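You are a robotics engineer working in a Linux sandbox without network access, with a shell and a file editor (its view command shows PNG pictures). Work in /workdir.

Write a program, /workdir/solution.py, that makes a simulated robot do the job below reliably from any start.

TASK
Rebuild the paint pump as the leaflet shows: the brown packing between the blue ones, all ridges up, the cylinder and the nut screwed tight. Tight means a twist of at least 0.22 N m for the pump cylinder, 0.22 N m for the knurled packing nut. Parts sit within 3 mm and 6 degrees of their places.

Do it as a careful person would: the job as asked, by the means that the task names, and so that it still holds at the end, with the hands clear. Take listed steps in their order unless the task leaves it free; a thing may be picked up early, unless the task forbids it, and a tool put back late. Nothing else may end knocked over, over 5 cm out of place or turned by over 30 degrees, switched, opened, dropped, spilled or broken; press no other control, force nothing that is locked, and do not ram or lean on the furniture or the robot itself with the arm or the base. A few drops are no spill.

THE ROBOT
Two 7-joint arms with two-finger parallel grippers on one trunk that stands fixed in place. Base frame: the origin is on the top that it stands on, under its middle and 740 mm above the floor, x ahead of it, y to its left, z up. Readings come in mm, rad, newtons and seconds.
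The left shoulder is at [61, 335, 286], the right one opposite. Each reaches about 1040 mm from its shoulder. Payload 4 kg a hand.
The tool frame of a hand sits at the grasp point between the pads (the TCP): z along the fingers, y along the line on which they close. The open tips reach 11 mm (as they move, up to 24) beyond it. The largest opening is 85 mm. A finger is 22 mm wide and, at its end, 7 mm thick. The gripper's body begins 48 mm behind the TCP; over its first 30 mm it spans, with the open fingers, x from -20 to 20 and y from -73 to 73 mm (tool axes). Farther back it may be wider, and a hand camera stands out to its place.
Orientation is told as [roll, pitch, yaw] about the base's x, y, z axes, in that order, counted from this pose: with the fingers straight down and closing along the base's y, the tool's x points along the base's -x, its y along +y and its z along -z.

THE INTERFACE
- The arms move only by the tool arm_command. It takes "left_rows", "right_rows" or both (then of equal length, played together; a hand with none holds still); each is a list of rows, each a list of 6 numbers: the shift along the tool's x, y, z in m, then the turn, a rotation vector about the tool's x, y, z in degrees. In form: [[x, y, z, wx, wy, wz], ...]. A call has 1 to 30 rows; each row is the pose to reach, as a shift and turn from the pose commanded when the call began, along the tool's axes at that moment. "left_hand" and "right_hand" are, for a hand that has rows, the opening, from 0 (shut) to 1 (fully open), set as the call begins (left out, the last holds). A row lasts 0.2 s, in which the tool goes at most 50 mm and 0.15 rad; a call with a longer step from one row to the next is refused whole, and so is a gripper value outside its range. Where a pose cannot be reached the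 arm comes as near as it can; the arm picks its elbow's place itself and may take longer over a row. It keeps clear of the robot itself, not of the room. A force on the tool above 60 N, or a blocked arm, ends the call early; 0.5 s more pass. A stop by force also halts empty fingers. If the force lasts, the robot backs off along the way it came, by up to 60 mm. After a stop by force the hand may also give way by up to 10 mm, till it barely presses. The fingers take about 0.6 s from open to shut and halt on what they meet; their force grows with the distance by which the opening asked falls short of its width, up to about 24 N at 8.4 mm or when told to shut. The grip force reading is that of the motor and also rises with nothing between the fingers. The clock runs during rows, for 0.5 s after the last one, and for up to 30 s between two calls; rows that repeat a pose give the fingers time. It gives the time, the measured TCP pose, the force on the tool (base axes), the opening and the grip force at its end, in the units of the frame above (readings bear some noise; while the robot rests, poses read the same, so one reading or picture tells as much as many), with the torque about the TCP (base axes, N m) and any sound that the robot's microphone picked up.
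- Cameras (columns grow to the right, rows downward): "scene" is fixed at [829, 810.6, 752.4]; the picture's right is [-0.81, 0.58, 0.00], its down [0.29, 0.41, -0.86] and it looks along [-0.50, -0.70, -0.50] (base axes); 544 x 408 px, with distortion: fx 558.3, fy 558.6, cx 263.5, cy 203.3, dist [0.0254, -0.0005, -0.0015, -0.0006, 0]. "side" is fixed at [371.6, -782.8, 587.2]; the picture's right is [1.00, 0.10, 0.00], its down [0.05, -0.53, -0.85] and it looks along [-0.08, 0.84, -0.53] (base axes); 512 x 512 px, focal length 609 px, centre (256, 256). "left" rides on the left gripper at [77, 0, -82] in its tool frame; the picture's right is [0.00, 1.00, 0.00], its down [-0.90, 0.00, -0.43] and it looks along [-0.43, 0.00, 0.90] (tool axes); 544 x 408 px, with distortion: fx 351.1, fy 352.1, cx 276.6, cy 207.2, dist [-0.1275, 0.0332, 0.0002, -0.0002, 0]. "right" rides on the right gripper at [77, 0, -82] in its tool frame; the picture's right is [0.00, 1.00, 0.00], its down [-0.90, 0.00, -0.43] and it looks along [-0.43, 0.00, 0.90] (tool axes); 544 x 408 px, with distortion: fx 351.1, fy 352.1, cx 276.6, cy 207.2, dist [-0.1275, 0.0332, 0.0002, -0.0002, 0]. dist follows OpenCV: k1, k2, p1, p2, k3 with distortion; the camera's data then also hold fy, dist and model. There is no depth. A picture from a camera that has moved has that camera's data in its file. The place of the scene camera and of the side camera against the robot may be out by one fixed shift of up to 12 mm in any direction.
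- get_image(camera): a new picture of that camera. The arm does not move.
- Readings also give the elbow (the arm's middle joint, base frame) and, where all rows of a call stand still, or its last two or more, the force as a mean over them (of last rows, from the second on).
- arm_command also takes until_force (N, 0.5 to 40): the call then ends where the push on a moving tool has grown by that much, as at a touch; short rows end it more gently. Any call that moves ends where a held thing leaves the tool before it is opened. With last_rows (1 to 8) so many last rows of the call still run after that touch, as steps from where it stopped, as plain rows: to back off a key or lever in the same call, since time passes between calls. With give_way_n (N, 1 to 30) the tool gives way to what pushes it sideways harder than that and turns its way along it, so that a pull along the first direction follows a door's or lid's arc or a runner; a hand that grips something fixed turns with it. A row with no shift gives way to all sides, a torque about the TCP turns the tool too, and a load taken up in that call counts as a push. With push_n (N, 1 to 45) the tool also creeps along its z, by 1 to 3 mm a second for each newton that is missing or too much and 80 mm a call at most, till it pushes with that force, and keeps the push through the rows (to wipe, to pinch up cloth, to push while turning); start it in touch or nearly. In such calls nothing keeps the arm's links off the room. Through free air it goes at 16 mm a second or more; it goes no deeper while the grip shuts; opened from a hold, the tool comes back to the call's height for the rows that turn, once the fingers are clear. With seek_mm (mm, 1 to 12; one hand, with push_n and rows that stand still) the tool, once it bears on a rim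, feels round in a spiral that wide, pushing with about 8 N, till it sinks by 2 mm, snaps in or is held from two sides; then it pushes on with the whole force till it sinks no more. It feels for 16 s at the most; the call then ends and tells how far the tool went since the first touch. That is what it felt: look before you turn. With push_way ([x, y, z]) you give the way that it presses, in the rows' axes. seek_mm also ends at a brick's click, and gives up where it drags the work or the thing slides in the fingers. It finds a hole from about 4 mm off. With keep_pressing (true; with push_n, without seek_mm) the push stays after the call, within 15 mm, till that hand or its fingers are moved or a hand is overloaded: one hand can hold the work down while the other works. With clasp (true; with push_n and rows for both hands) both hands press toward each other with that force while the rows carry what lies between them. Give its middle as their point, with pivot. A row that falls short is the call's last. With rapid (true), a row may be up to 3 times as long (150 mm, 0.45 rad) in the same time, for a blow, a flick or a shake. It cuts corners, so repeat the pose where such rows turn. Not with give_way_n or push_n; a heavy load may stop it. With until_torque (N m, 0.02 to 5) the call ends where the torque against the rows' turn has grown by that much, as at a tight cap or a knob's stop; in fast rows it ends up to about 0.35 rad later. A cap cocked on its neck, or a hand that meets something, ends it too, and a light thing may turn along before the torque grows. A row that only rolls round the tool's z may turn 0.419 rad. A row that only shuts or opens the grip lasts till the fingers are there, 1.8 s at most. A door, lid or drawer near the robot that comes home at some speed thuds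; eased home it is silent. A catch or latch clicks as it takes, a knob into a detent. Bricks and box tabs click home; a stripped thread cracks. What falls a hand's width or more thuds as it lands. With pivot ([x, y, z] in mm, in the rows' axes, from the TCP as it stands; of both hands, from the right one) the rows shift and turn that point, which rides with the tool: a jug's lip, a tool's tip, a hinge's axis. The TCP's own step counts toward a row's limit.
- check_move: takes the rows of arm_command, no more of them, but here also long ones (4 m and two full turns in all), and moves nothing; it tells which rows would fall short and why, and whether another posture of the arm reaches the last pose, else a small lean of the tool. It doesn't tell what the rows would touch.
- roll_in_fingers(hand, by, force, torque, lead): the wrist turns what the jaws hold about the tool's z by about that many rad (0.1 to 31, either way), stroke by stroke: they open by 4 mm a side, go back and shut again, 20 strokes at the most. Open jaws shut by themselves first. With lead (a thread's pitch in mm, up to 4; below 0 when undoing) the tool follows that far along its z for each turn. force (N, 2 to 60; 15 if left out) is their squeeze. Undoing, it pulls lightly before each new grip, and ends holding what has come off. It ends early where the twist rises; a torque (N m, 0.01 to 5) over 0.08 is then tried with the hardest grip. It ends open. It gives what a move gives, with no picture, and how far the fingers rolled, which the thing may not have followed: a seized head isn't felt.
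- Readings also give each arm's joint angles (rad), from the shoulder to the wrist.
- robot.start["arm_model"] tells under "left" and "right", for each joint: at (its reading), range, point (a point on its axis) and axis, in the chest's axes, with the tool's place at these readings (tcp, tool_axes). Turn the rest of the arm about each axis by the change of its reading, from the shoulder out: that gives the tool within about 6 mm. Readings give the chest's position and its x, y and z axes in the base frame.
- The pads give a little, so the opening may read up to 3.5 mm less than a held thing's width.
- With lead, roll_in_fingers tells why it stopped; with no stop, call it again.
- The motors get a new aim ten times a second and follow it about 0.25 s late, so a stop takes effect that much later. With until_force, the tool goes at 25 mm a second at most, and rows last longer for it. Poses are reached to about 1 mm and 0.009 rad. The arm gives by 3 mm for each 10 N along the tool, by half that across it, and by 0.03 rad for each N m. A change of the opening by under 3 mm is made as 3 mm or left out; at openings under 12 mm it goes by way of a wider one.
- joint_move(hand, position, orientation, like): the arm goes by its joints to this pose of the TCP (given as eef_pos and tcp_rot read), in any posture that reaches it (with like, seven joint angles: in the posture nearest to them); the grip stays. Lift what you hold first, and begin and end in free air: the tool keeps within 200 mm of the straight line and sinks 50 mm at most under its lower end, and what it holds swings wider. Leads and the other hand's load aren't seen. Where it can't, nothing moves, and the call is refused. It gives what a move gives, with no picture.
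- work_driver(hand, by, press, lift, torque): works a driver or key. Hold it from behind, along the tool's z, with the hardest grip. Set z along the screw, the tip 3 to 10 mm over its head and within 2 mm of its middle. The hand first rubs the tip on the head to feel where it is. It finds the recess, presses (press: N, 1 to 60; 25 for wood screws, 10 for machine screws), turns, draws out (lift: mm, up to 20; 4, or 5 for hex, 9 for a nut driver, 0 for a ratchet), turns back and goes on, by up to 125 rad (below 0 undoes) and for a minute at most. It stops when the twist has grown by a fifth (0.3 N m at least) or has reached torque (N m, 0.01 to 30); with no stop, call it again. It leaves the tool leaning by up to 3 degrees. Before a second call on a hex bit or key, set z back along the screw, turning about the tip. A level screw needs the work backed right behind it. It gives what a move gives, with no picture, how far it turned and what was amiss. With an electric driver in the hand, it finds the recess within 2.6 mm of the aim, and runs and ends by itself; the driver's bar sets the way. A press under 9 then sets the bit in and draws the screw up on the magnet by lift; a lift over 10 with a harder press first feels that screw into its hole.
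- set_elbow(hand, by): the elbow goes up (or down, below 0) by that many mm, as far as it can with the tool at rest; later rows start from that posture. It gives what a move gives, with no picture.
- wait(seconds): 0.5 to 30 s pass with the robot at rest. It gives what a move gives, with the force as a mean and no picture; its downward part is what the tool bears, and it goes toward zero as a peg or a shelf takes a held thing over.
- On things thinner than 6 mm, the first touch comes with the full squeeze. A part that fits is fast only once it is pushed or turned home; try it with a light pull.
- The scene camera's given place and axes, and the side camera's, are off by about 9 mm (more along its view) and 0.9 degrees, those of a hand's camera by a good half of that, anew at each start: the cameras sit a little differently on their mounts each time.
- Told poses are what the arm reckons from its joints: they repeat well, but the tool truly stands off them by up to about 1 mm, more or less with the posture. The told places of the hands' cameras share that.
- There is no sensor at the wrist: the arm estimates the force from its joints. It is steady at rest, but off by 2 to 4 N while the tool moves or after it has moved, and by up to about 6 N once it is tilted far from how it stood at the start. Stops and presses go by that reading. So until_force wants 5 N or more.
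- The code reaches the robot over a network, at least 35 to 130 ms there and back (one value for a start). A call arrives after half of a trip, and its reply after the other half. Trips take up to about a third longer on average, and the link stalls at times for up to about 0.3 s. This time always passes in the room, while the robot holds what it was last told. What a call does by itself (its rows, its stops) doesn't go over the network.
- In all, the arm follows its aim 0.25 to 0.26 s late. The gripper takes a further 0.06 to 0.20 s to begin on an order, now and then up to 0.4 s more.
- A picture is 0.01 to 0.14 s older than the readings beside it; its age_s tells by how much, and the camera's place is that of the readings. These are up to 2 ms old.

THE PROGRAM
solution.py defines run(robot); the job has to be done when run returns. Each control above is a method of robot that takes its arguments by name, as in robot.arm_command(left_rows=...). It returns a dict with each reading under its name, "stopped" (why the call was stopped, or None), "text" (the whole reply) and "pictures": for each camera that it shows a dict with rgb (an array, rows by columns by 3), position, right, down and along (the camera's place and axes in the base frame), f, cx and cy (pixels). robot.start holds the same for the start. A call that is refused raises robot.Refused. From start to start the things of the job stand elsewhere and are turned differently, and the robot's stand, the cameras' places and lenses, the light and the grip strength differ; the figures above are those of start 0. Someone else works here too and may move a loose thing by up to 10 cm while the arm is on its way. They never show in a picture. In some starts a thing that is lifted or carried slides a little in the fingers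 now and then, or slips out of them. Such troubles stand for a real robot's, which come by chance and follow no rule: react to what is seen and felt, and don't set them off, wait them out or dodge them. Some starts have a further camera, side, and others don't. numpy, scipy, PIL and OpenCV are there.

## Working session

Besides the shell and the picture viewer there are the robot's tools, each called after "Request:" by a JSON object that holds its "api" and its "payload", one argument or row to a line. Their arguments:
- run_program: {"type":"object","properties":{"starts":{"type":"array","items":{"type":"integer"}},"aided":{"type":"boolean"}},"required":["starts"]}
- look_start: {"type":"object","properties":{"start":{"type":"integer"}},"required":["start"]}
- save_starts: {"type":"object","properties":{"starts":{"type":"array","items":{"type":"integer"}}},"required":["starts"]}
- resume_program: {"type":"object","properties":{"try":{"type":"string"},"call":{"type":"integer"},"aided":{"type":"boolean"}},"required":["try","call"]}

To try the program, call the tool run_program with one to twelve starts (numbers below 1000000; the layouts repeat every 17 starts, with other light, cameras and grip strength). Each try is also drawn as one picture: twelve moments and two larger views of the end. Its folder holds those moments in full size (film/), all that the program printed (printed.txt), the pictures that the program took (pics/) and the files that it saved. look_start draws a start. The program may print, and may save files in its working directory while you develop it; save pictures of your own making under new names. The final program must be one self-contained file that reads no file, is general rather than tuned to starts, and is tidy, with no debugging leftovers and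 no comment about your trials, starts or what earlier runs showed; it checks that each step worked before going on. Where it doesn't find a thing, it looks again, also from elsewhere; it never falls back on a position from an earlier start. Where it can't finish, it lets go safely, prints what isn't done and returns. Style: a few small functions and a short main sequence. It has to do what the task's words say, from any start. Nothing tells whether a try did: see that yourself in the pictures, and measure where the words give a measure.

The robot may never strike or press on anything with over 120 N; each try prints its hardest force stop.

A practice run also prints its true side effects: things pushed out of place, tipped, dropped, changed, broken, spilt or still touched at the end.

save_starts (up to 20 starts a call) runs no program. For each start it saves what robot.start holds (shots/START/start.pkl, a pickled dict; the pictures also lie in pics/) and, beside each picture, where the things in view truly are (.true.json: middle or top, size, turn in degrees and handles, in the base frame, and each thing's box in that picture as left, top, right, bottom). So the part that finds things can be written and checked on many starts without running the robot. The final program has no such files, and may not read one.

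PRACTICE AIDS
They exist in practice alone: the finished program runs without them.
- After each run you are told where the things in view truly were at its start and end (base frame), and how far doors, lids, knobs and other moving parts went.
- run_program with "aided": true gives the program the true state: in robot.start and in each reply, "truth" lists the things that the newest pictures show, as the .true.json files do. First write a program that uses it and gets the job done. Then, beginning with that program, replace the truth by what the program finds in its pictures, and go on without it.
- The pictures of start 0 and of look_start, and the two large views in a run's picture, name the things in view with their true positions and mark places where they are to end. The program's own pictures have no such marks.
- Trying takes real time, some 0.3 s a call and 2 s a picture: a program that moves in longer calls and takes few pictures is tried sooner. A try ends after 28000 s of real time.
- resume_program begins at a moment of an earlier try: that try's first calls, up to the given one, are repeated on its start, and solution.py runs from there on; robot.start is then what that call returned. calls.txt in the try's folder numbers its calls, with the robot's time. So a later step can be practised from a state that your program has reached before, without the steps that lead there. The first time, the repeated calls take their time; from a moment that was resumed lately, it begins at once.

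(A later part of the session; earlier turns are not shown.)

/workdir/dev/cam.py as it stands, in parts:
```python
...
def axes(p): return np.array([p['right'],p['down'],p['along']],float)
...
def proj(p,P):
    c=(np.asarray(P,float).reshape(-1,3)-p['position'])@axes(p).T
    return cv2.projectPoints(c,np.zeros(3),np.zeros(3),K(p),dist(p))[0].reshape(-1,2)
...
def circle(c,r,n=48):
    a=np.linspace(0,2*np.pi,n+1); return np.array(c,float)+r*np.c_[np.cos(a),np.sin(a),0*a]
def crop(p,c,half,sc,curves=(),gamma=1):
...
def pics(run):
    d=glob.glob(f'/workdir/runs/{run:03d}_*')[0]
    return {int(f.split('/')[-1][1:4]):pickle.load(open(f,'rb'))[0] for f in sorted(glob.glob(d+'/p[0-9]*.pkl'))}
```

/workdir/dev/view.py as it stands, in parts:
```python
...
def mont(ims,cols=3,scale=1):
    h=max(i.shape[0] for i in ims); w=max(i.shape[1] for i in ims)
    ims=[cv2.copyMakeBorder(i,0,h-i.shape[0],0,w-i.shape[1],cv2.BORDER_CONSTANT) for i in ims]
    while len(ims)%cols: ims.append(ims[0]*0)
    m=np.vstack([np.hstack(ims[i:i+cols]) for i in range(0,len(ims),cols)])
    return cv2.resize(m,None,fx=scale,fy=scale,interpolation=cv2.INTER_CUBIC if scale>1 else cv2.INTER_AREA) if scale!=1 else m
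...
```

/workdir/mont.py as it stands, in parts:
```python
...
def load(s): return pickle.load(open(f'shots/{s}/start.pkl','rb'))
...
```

View /tmp/m.png

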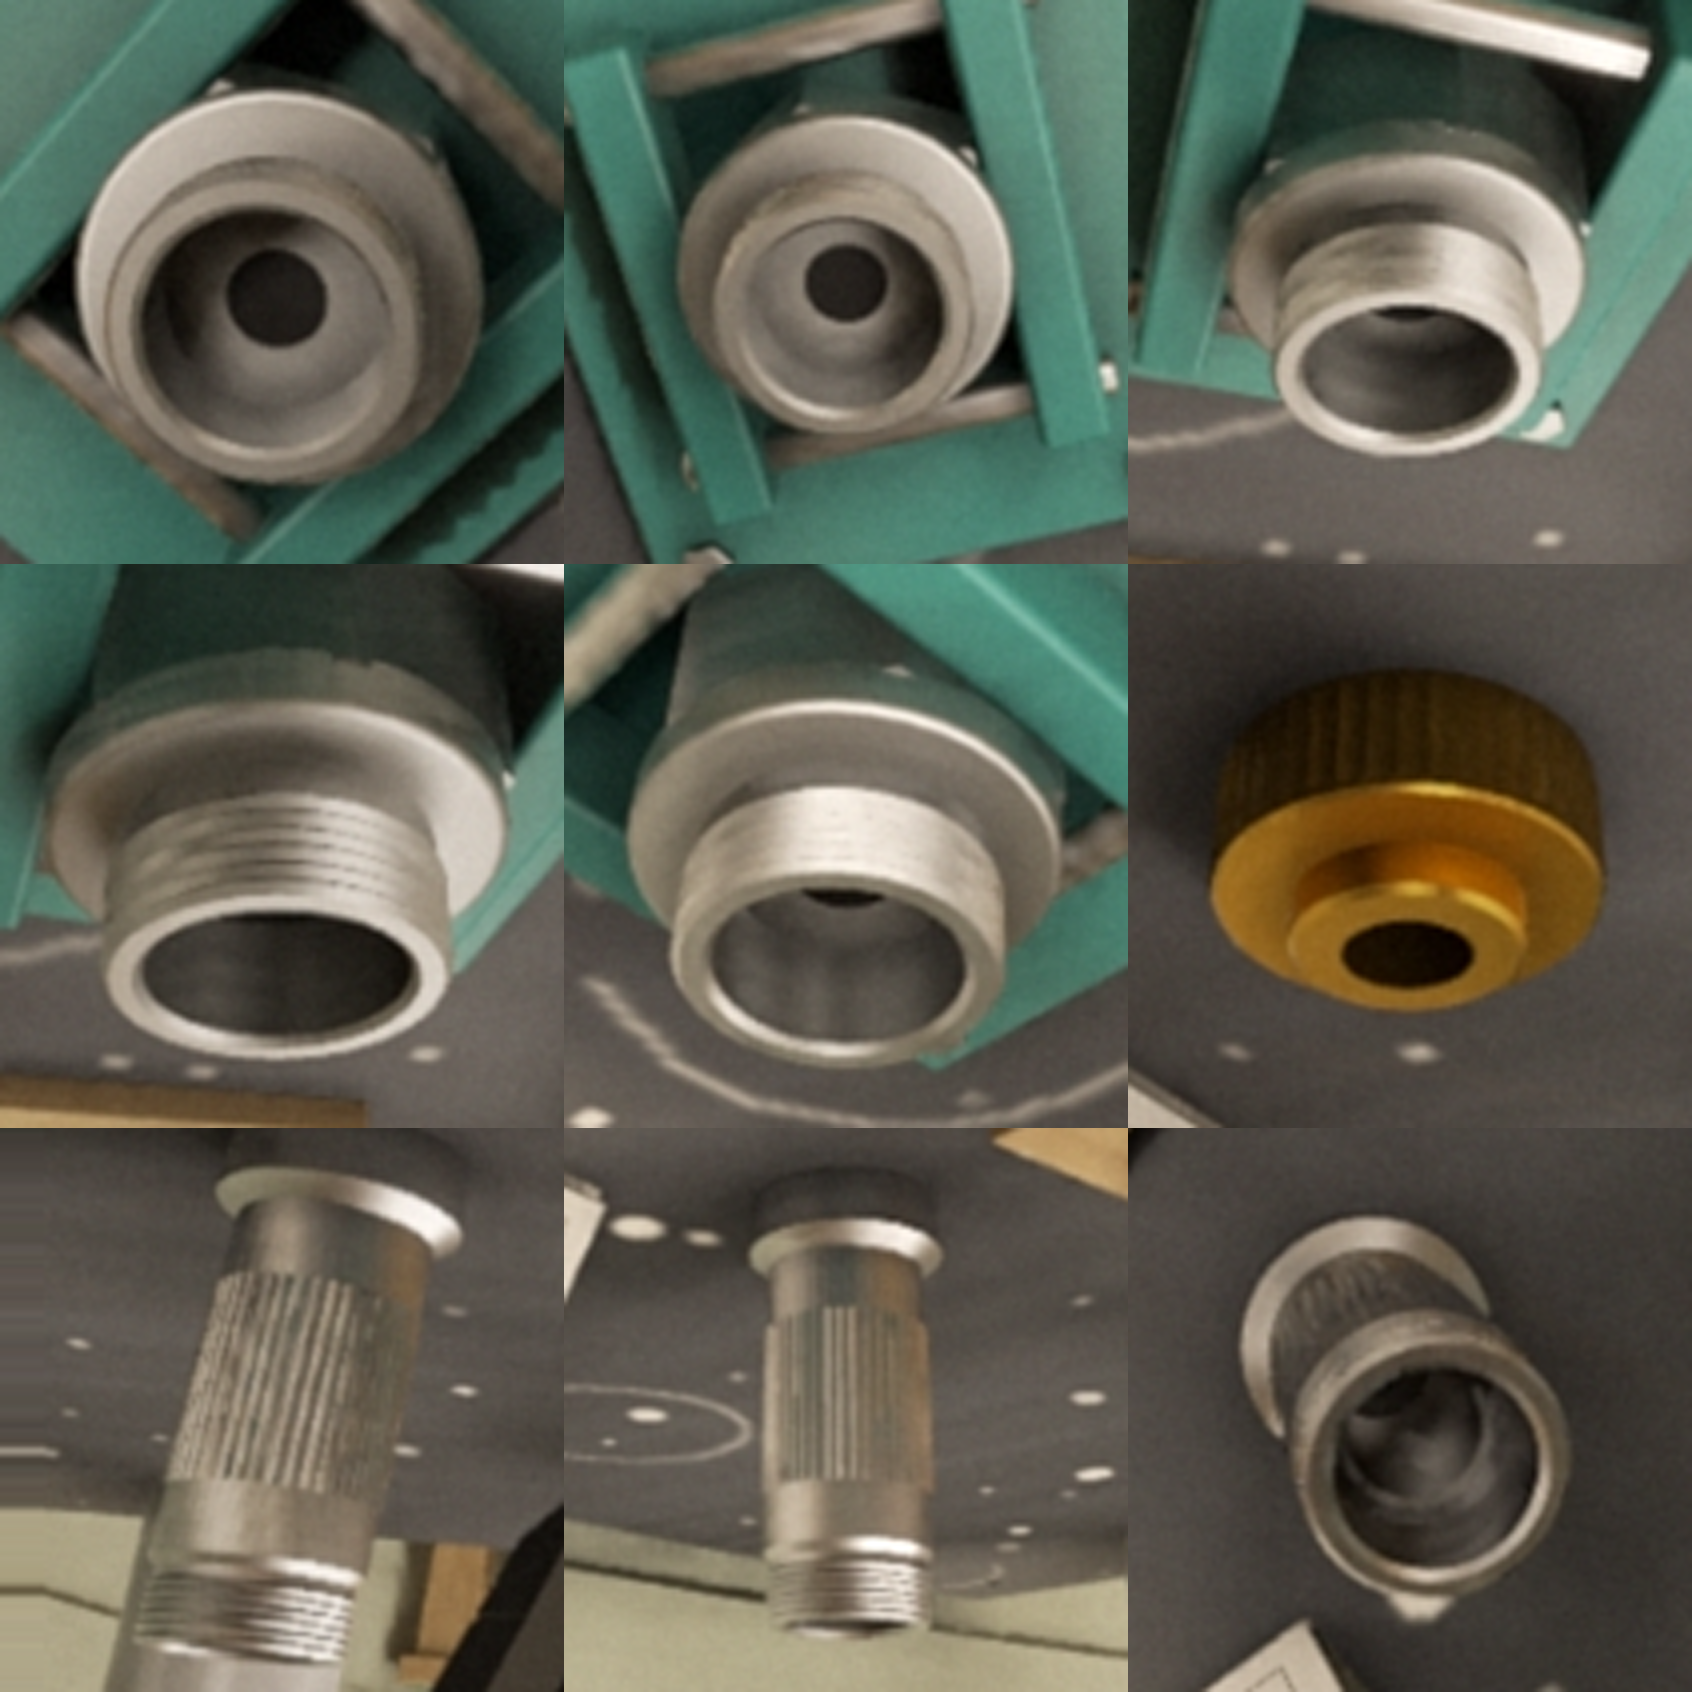

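View /tmp/m1.png

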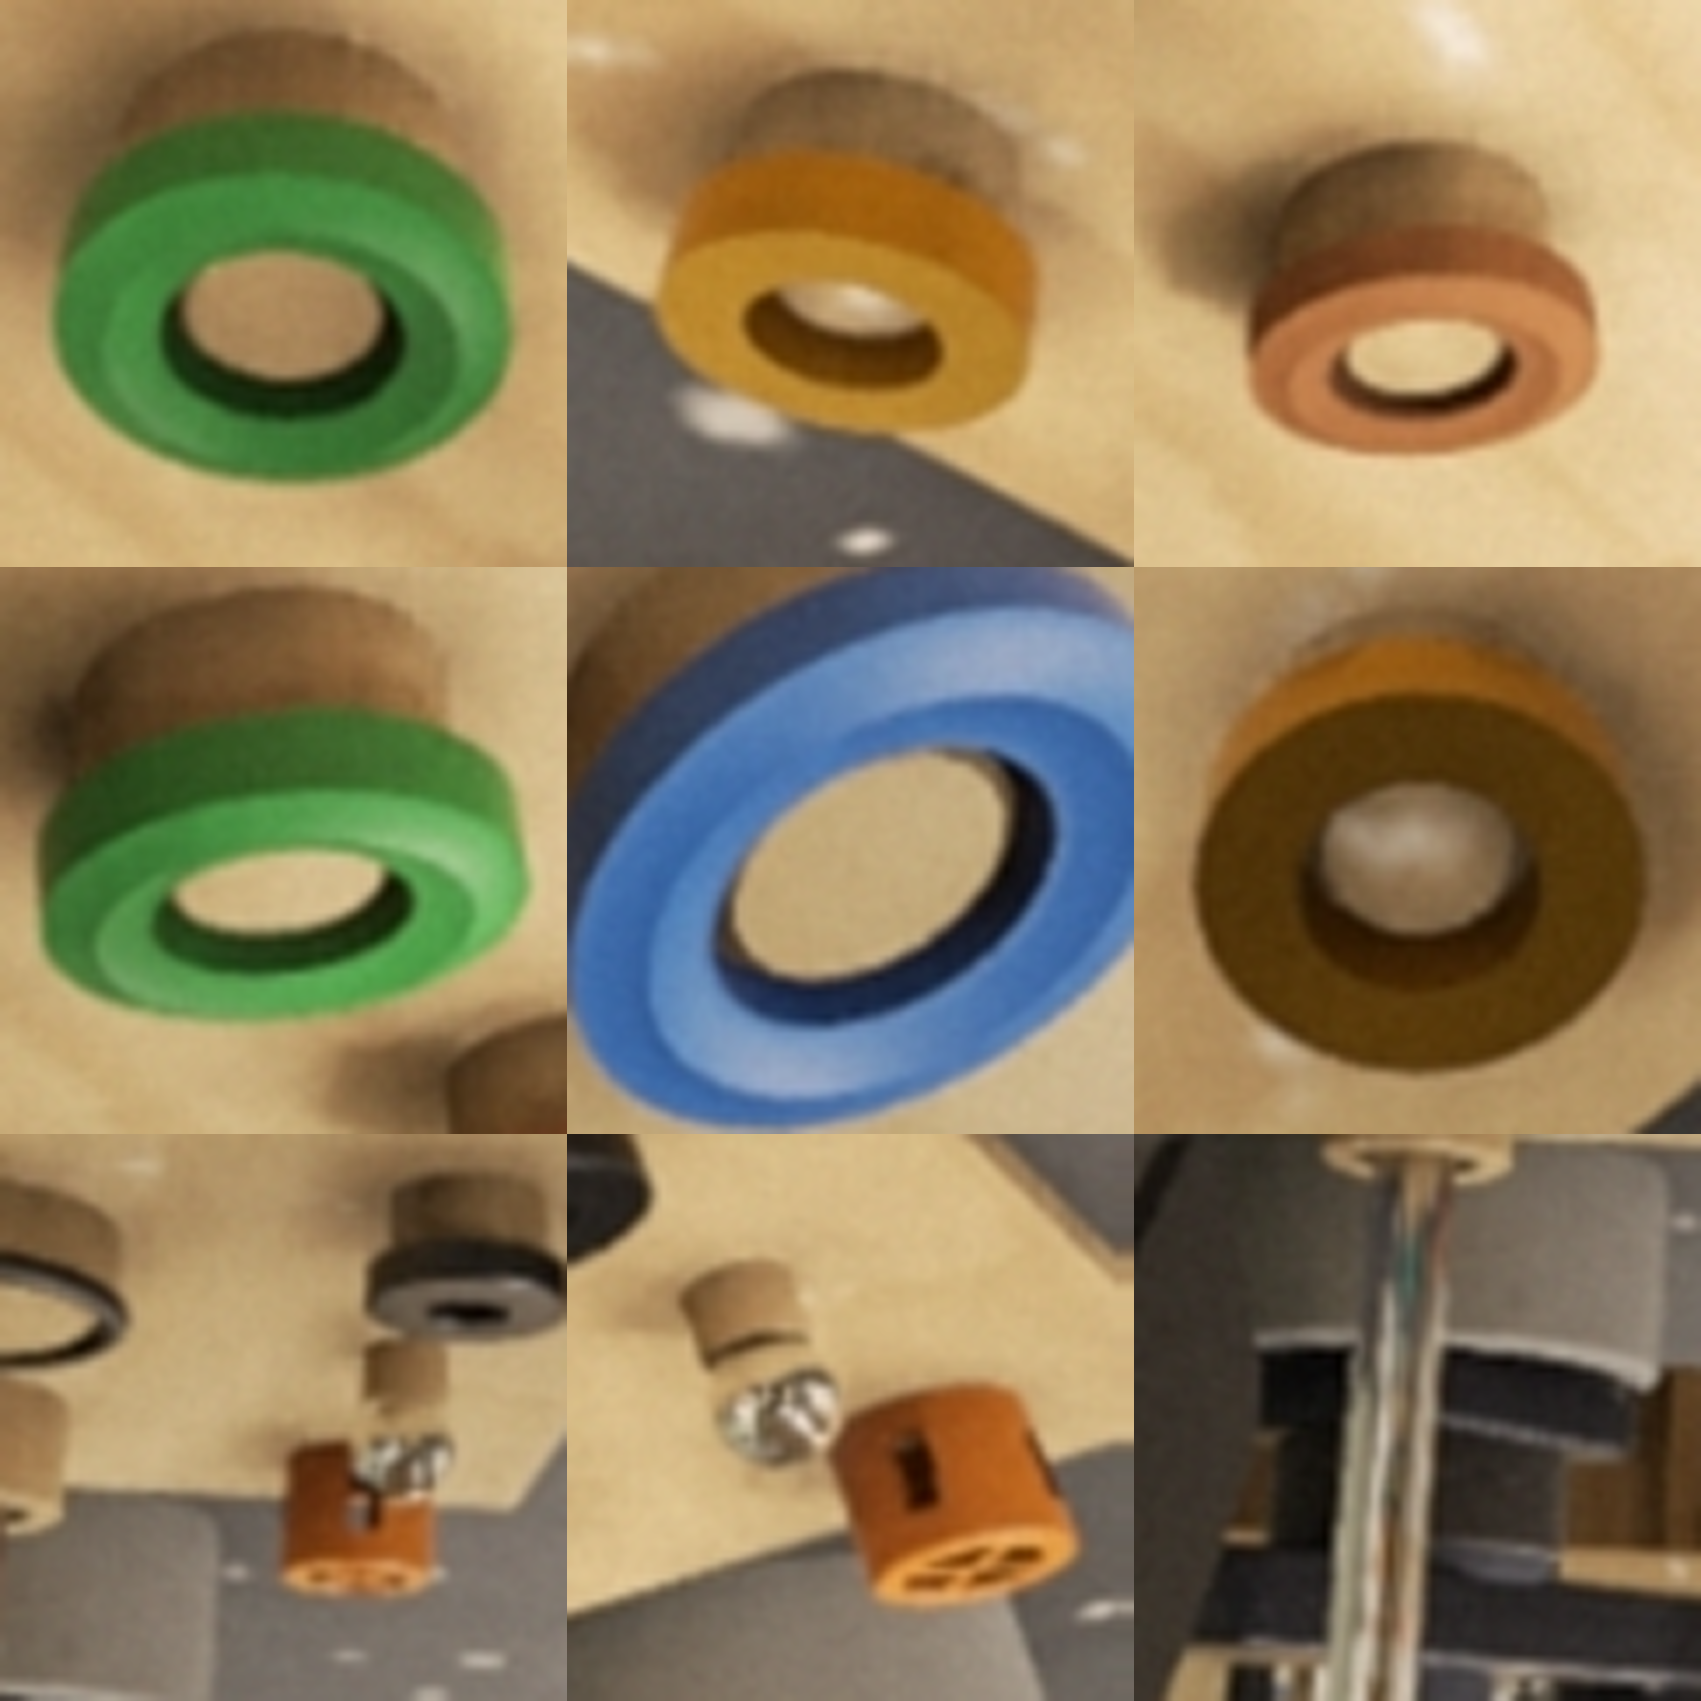

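```bash
cd /workdir; cat > dev/meas.py <<'E'
from cam import *
from scipy.spatial.transform import Rotation as Ro
from scipy.optimize import least_squares
from scipy.ndimage import map_coordinates
np.set_printoptions(precision=2,suppress=True,linewidth=200)
def fix(p,x):
    q=dict(p); A=axes(p); q['position']=p['position']+x[:3]@A
    A2=Ro.from_rotvec(np.radians(x[3:6])).as_matrix().T@A
    q['right'],q['down'],q['along']=A2; return q
def solid(profile):
    m=np.zeros((2200,400),np.uint8)
    cv2.fillPoly(m,[np.round((np.array(profile)+[0,10])*10).astype(np.int32)],1)
    return cv2.erode(m,np.ones((3,3),np.uint8))
def visible(mask,P,c,cam):
    d=cam-P; d/=np.linalg.norm(d,axis=1,keepdims=True)
    t=np.r_[np.arange(.4,5,.3),np.arange(5,120,1.)]
    Q=P[:,None]+d[:,None]*t[:,None]-c
    r=np.hypot(Q[...,0],Q[...,1]); z=Q[...,2]
    return ~mask[np.clip(np.round((z+10)*10).astype(int),0,2199),np.clip(np.round(r*10).astype(int),0,399)].any(1)
def edgefind(p,P,T,w):
    uv=proj(p,P); t=proj(p,P+T*.1)-uv; n=np.c_[t[:,1],-t[:,0]]; n/=np.linalg.norm(n,axis=1,keepdims=True)
    s=np.arange(-w-1,w+1.01,.25)
    if 'f32' not in p: p['f32']=cv2.GaussianBlur(p['rgb'].astype(np.float32),(0,0),.7)
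    Q=(uv[:,None]+n[:,None]*s[:,None]).astype(np.float32)
    I=cv2.remap(p['f32'],Q[...,0],Q[...,1],cv2.INTER_CUBIC)
    g=np.linalg.norm(I[:,8:]-I[:,:-8],axis=2); s=s[4:-4]
    k=g.argmax(1); gm=g.max(1)
    ok=(k>0)&(k<len(s)-1)&(gm>12)&(uv>4).all(1)&(uv<[540,404]).all(1)
    k=np.clip(k,1,len(s)-2); i=np.arange(len(k)); a,b,c=g[i,k-1],g[i,k],g[i,k+1]
    off=s[k]+.25*.5*(a-c)/np.minimum(a-2*b+c,-1e-6)
    return uv+n*off[:,None],n,ok
ANG=np.linspace(0,2*np.pi,72,endpoint=False); U=np.c_[np.cos(ANG),np.sin(ANG),0*ANG]; TT=np.c_[-np.sin(ANG),np.cos(ANG),0*ANG]
def bundle(views,objs,shapes,cal,sched,freecal=True,freeshape=True,viewoff=0):
    """objs: name->[shape,x,y,z0,viewlist]; shapes: name->dict(prof=[(r,z)],edges=[i])"""
    on=list(objs); sn=sorted({o[0] for o in objs.values()})
    for w,fs in sched:
        obs=[]
        masks={s:solid(shapes[s]['prof']) for s in sn}
        for o in on:
            s,x,y,z0,vl=objs[o]
            for v in vl:
                p=fix(views[v],cal); c=np.array([x,y,z0])
                for e in shapes[s]['edges']:
                    r,z=shapes[s]['prof'][e]; P=c+U*r+[0,0,z]
                    vis=visible(masks[s],P,c,p['position'])
                    uv,n,ok=edgefind(p,P,TT,w); ok&=vis; views[v]['f32']=p['f32']
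                    if ok.sum()>3: obs.append((o,v,e,U[ok],uv[ok],n[ok]))
        keys=[(s,e) for s in sn for e in shapes[s]['edges']]
        x0=np.r_[cal,np.ravel([objs[o][1:3] for o in on]),np.ravel([shapes[s]['prof'][e] for s,e in keys])]
        def res(x):
            ps={v:fix(views[v],x[:6]) for v in {ob[1] for ob in obs}}; out=[]
            for o,v,e,u,uv,n in obs:
                i=6+2*on.index(o); j=6+2*len(on)+2*keys.index((objs[o][0],e))
                P=np.array([x[i],x[i+1],objs[o][3]+x[j+1]])+u*x[j]
                out.append(((proj(ps[v],P)-uv)*n).sum(1))
            wt=np.r_[np.full(6,.05 if freecal else 1e3),np.full(2*len(on),.05),np.full(2*len(keys),.3 if fs and freeshape else 1e3)]
            return np.r_[np.concatenate(out),(x-x0)*wt]
        r=least_squares(res,x0,loss='soft_l1',f_scale=.4,max_nfev=15); x=r.x; cal=x[:6]
        for i,o in enumerate(on): objs[o][1:3]=x[6+2*i:8+2*i]
        for j,(s,e) in enumerate(keys): shapes[s]['prof'][e]=tuple(x[6+2*len(on)+2*j:][:2])
        print(w,'med',np.median(np.abs(r.fun)).round(3),len(r.fun),'cal',cal)
    for o in on: print(o,np.array(objs[o][1:4]))
    for s in sn: print(s,np.array([shapes[s]['prof'][e] for e in shapes[s]['edges']]).tolist().__repr__() if 0 else np.round([shapes[s]['prof'][e] for e in shapes[s]['edges']],2).tolist())
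    return cal
def draw(p,cal,obj,shapes,half=50,sc=5,gamma=1):
    p=fix(p,cal); s=shapes[obj[0]]; c=np.array(obj[1:4],float); m=solid(s['prof'])
    zc=np.mean([s['prof'][e][1] for e in s['edges']])
    im=crop(p,c+[0,0,zc],half,sc,gamma=gamma); u,v=np.round(proj(p,c+[0,0,zc])[0]).astype(int)
    for e in s['edges']:
        r,z=s['prof'][e]; P=c+U*r+[0,0,z]; P=P[visible(m,P,c,p['position'])]
        if len(P):
            for q in (proj(p,P)-[u-half,v-half]+.5)*sc-.5: cv2.circle(im,tuple(np.round(q).astype(int).tolist()),1,(255,0,255),-1)
    return im
E
cat > dev/m1.py <<'E'
from meas import *; from view import mont
V={('a',k):v for k,v in pics(3).items()}; V.update({('b',k):v for k,v in pics(5).items()})
a=lambda *k:[('a',i) for i in k]; b=lambda *k:[('b',i) for i in k]
shapes={'green':dict(prof=[(7.2,0),(14,0),(14,5),(10.6,7),(7.2,5)],edges=[1,2,4]),
'pack':dict(prof=[(7.2,0),(14,0),(14,4),(10.6,6),(7.2,4)],edges=[1,2,4]),
'brass':dict(prof=[(7.2,0),(14,0),(14,7),(7.2,7)],edges=[1,2,3])}
objs={'g':['green',396,-578,19,a(1,3,4,5)+b(5,6)],'b1':['pack',352,-437,19,a(1,2,3,7,8)+b(5,6,7)],'b2':['pack',398,-483,19,a(1,3,4,5,6,8)+b(5,6,7)],'br':['pack',349,-533,19,a(1,2,3,5,8)+b(5,6)],'bs':['brass',445,-528,19,a(1,4,8)+b(5,6)]}
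# init from colour blobs
cal=np.zeros(6); D=[]
for o in ('g','b1','b2'):
    for v in objs[o][4]:
        p=V[v]; im=p['rgb'].astype(int)
        m=((im[...,2]-im[...,0]>30) if o!='g' else (im[...,1]-im[...,0]>25)&(im[...,1]-im[...,2]>25)).astype(np.uint8)
        cs=[c for c in cv2.findContours(m,0,1)[0] if len(c)>40]; c3=np.array(objs[o][1:4])+[0,0,2.5]; uv=proj(p,c3)[0]
        e=min((cv2.fitEllipse(c)[0] for c in cs),key=lambda e:np.linalg.norm(e-uv)); D.append((v,c3,e))
r=least_squares(lambda x:np.concatenate([proj(fix(V[v],x),c)[0]-e for v,c,e in D]),cal,loss='soft_l1'); cal=r.x; print(cal,np.median(abs(r.fun)))
cal=bundle(V,objs,shapes,cal,[(3,0),(2,1),(1.5,1),(1.5,1)])
np.save('/tmp/cal4.npy',cal)
cv2.imwrite('/tmp/m.png',mont([draw(V[v],cal,objs[o],shapes,40,4) for o in objs for v in objs[o][4][-5:]],5))
E
cd dev; time python3 m1.py
```

```text
[ -3.35  -0.09 -12.26  -0.06   0.02  -0.62] 0.7576882205211746
3 med 0.559 5164 cal [ -2.83  -1.42 -12.69  -0.28  -0.07  -0.52]
2 med 0.277 5187 cal [ -3.04  -0.9  -13.76  -0.32  -0.06  -0.49]
1.5 med 0.218 5347 cal [ -3.07  -0.78 -13.83  -0.26  -0.05  -0.49]
1.5 med 0.206 5364 cal [ -3.05  -0.73 -13.84  -0.24  -0.05  -0.49]
g [ 395.06 -578.18   19.  ]
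b1 [ 351.02 -437.28   19.  ]
b2 [ 397.45 -482.74   19.  ]
br [ 348.64 -532.84   19.  ]
bs [ 443.81 -528.16   19.  ]
brass [[13.62, 0.77], [13.84, 7.91], [7.39, 7.93]]
green [[13.73, 0.75], [13.85, 5.77], [7.44, 5.82]]
pack [[13.77, 0.79], [13.87, 5.29], [7.41, 5.38]]
real	0m4.232s
user	0m6.650s
sys	0m0.132s
```

View /tmp/m.png

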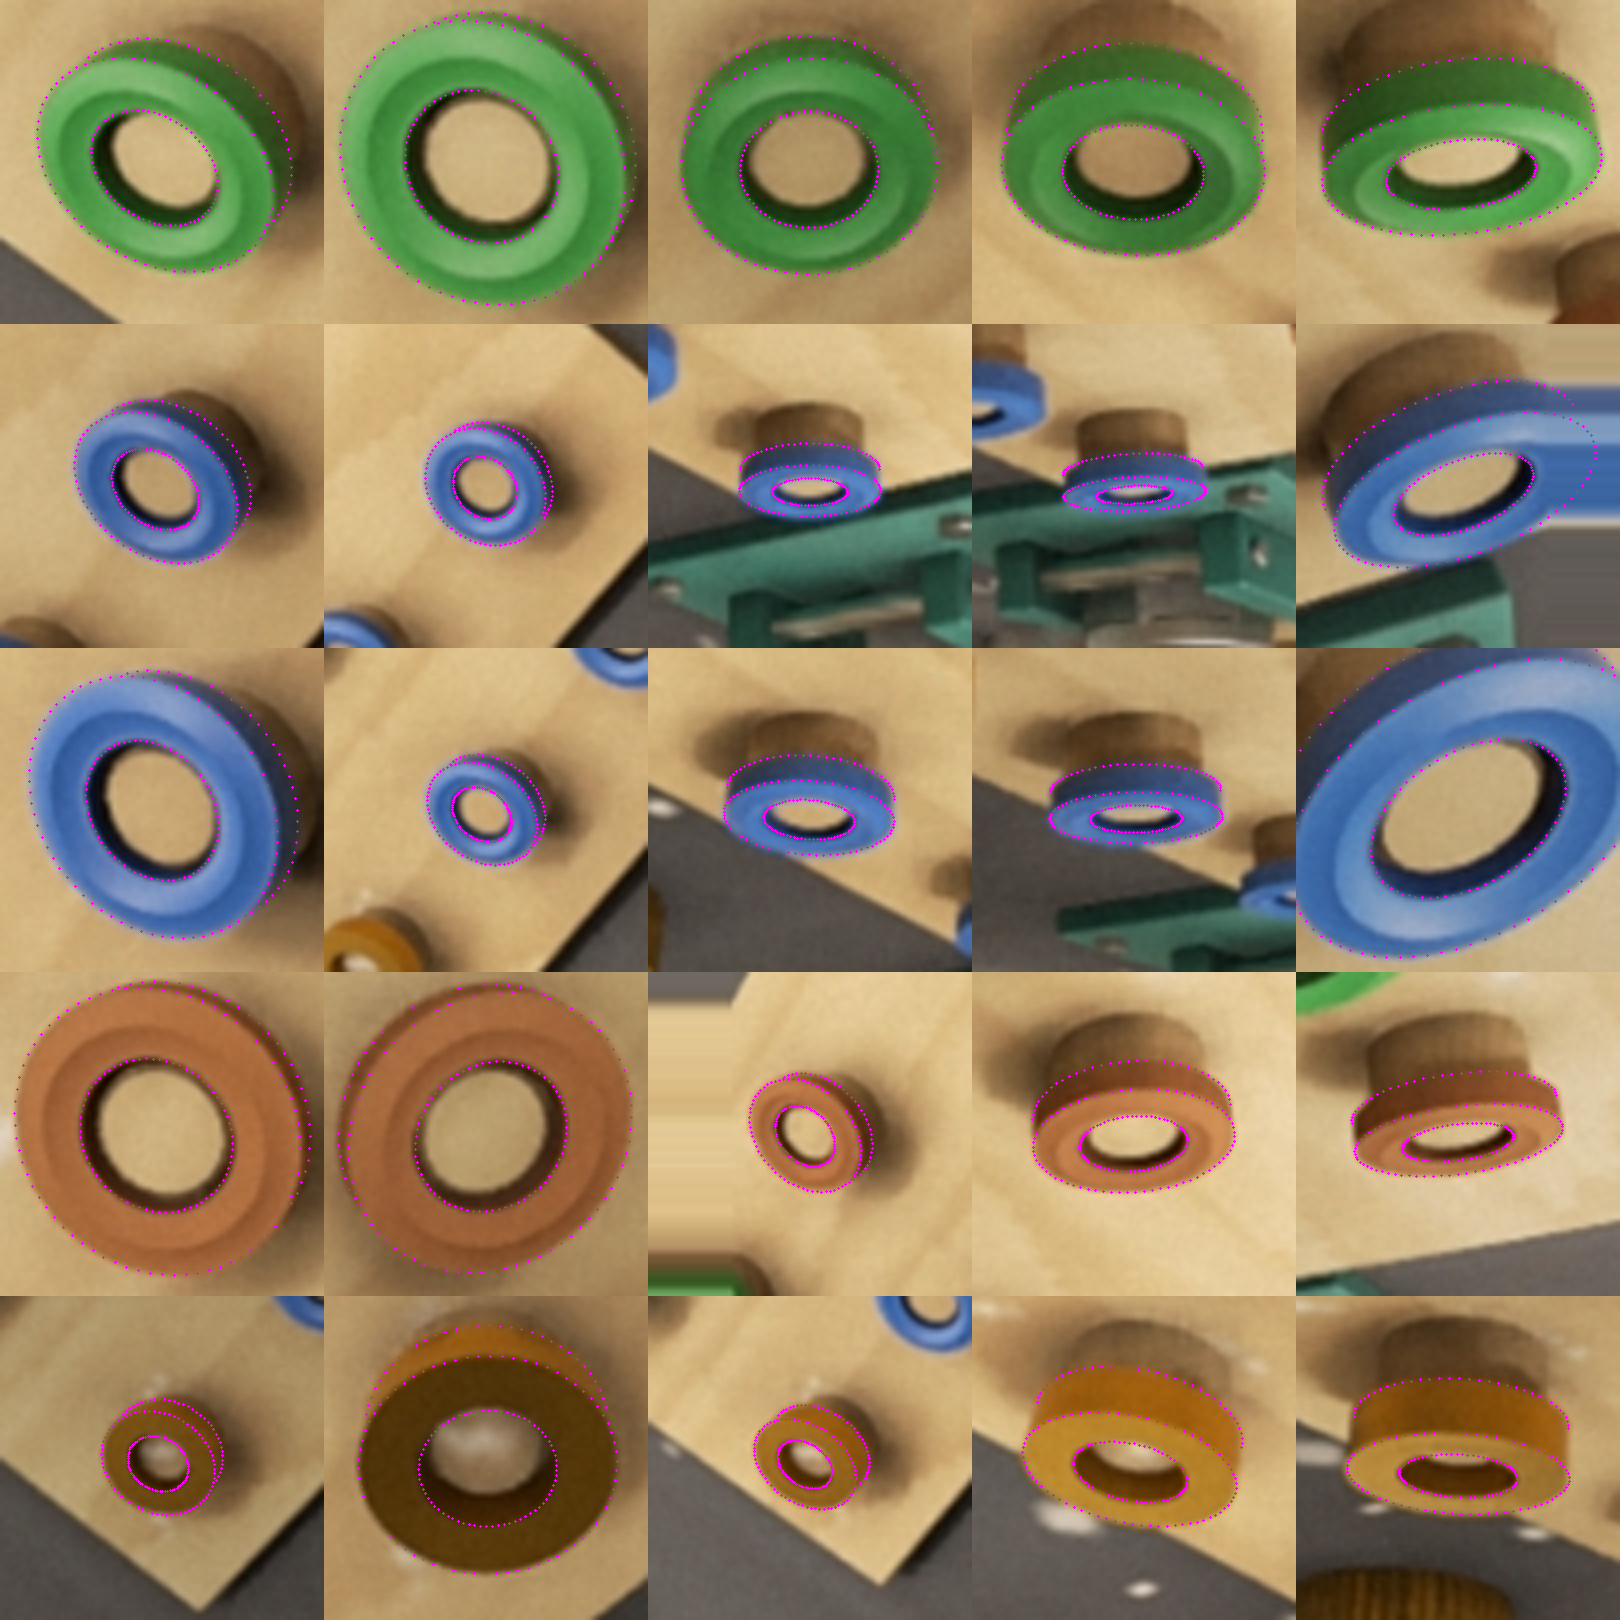

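```bash
cd /workdir/dev; cat > m2.py <<'E'
from meas import *; from view import mont
V={('a',k):v for k,v in pics(3).items()}; V.update({('b',k):v for k,v in pics(5).items()})
a=lambda *k:[('a',i) for i in k]; b=lambda *k:[('b',i) for i in k]
cal=np.load('/tmp/cal4.npy')
def tri(obs):
    A=np.zeros((3,3));bb=np.zeros(3)
    for v,(cu,cv),half,sc,(x,y) in obs:
        p=fix(V[v],cal); uv=np.array([cu-half+(x+.5)/sc-.5,cv-half+(y+.5)/sc-.5]); d=ray(p,uv)[0]; M=np.eye(3)-np.outer(d,d); A+=M; bb+=M@p['position']
    return np.linalg.solve(A,bb)
top=tri([(('a',7),(236,138),70,4,(265,330)),(('b',1),(270,170),70,4,(830-564,318)),(('b',2),(284,160),70,4,(1408-1128,372)),(('b',3),(290,145),70,4,(276,975-564)),(('b',4),(254,155),70,4,(838-564,968-564))])
hole=tri([(('a',7),(236,138),70,4,(277,298)),(('b',1),(270,170),70,4,(846-564,283))])
print(top,hole)
zt=top[2]
shapes={'h':dict(prof=[(7,zt-30),(26,zt-30),(26,zt-16),(18.5,zt-16),(18.5,zt),(15,zt),(15,hole[2]),(7,hole[2])],edges=[2,4,5,7]),
'nut':dict(prof=[(20,0),(25,0),(25,19),(14,19),(14,26),(7.5,26),(7.5,16),(20,16)],edges=[1,2,3,4,5]),
'cyl':dict(prof=[(20,0),(24.5,0),(24.5,16),(19,20),(19,104),(15,104),(15,80),(11,80),(11,20),(20,20)],edges=[2,4,5])}
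objs={'h':['h',top[0],top[1],0,a(1,7,8,9)+b(1,2,3,4)],'n':['nut',449.3,-383,.7,a(1,6,8,9)+b(7)],'c':['cyl',268.5,-99,.7,a(9)+b(2,3,4)]}
cal=bundle(V,objs,shapes,cal,[(4,1),(3,1),(2,1),(1.5,1),(1.5,1)],freecal=False)
cv2.imwrite('/tmp/m.png',mont([draw(V[v],cal,objs[o],shapes,65,3) for o in objs for v in objs[o][4]],5))
E
python3 m2.py
```

```text
[ 293.12 -314.24   53.63] [ 292.59 -314.63   39.81]
4 med 0.473 3824 cal [ -3.05  -0.73 -13.84  -0.24  -0.05  -0.49]
3 med 0.403 3704 cal [ -3.05  -0.73 -13.84  -0.24  -0.05  -0.49]
2 med 0.371 3749 cal [ -3.05  -0.73 -13.84  -0.24  -0.05  -0.49]
1.5 med 0.322 3581 cal [ -3.05  -0.73 -13.84  -0.24  -0.05  -0.49]
1.5 med 0.314 3543 cal [ -3.05  -0.73 -13.84  -0.24  -0.05  -0.49]
h [ 292.85 -314.57    0.  ]
n [ 449.11 -382.7     0.7 ]
c [268.04 -98.94   0.7 ]
cyl [[24.59, 15.14], [17.8, 104.37], [14.28, 102.95]]
h [[25.65, 37.94], [17.93, 54.93], [14.68, 53.98], [6.25, 39.22]]
nut [[24.86, 0.7], [25.09, 18.25], [13.63, 22.97], [15.14, 25.33], [8.22, 26.25]]
```

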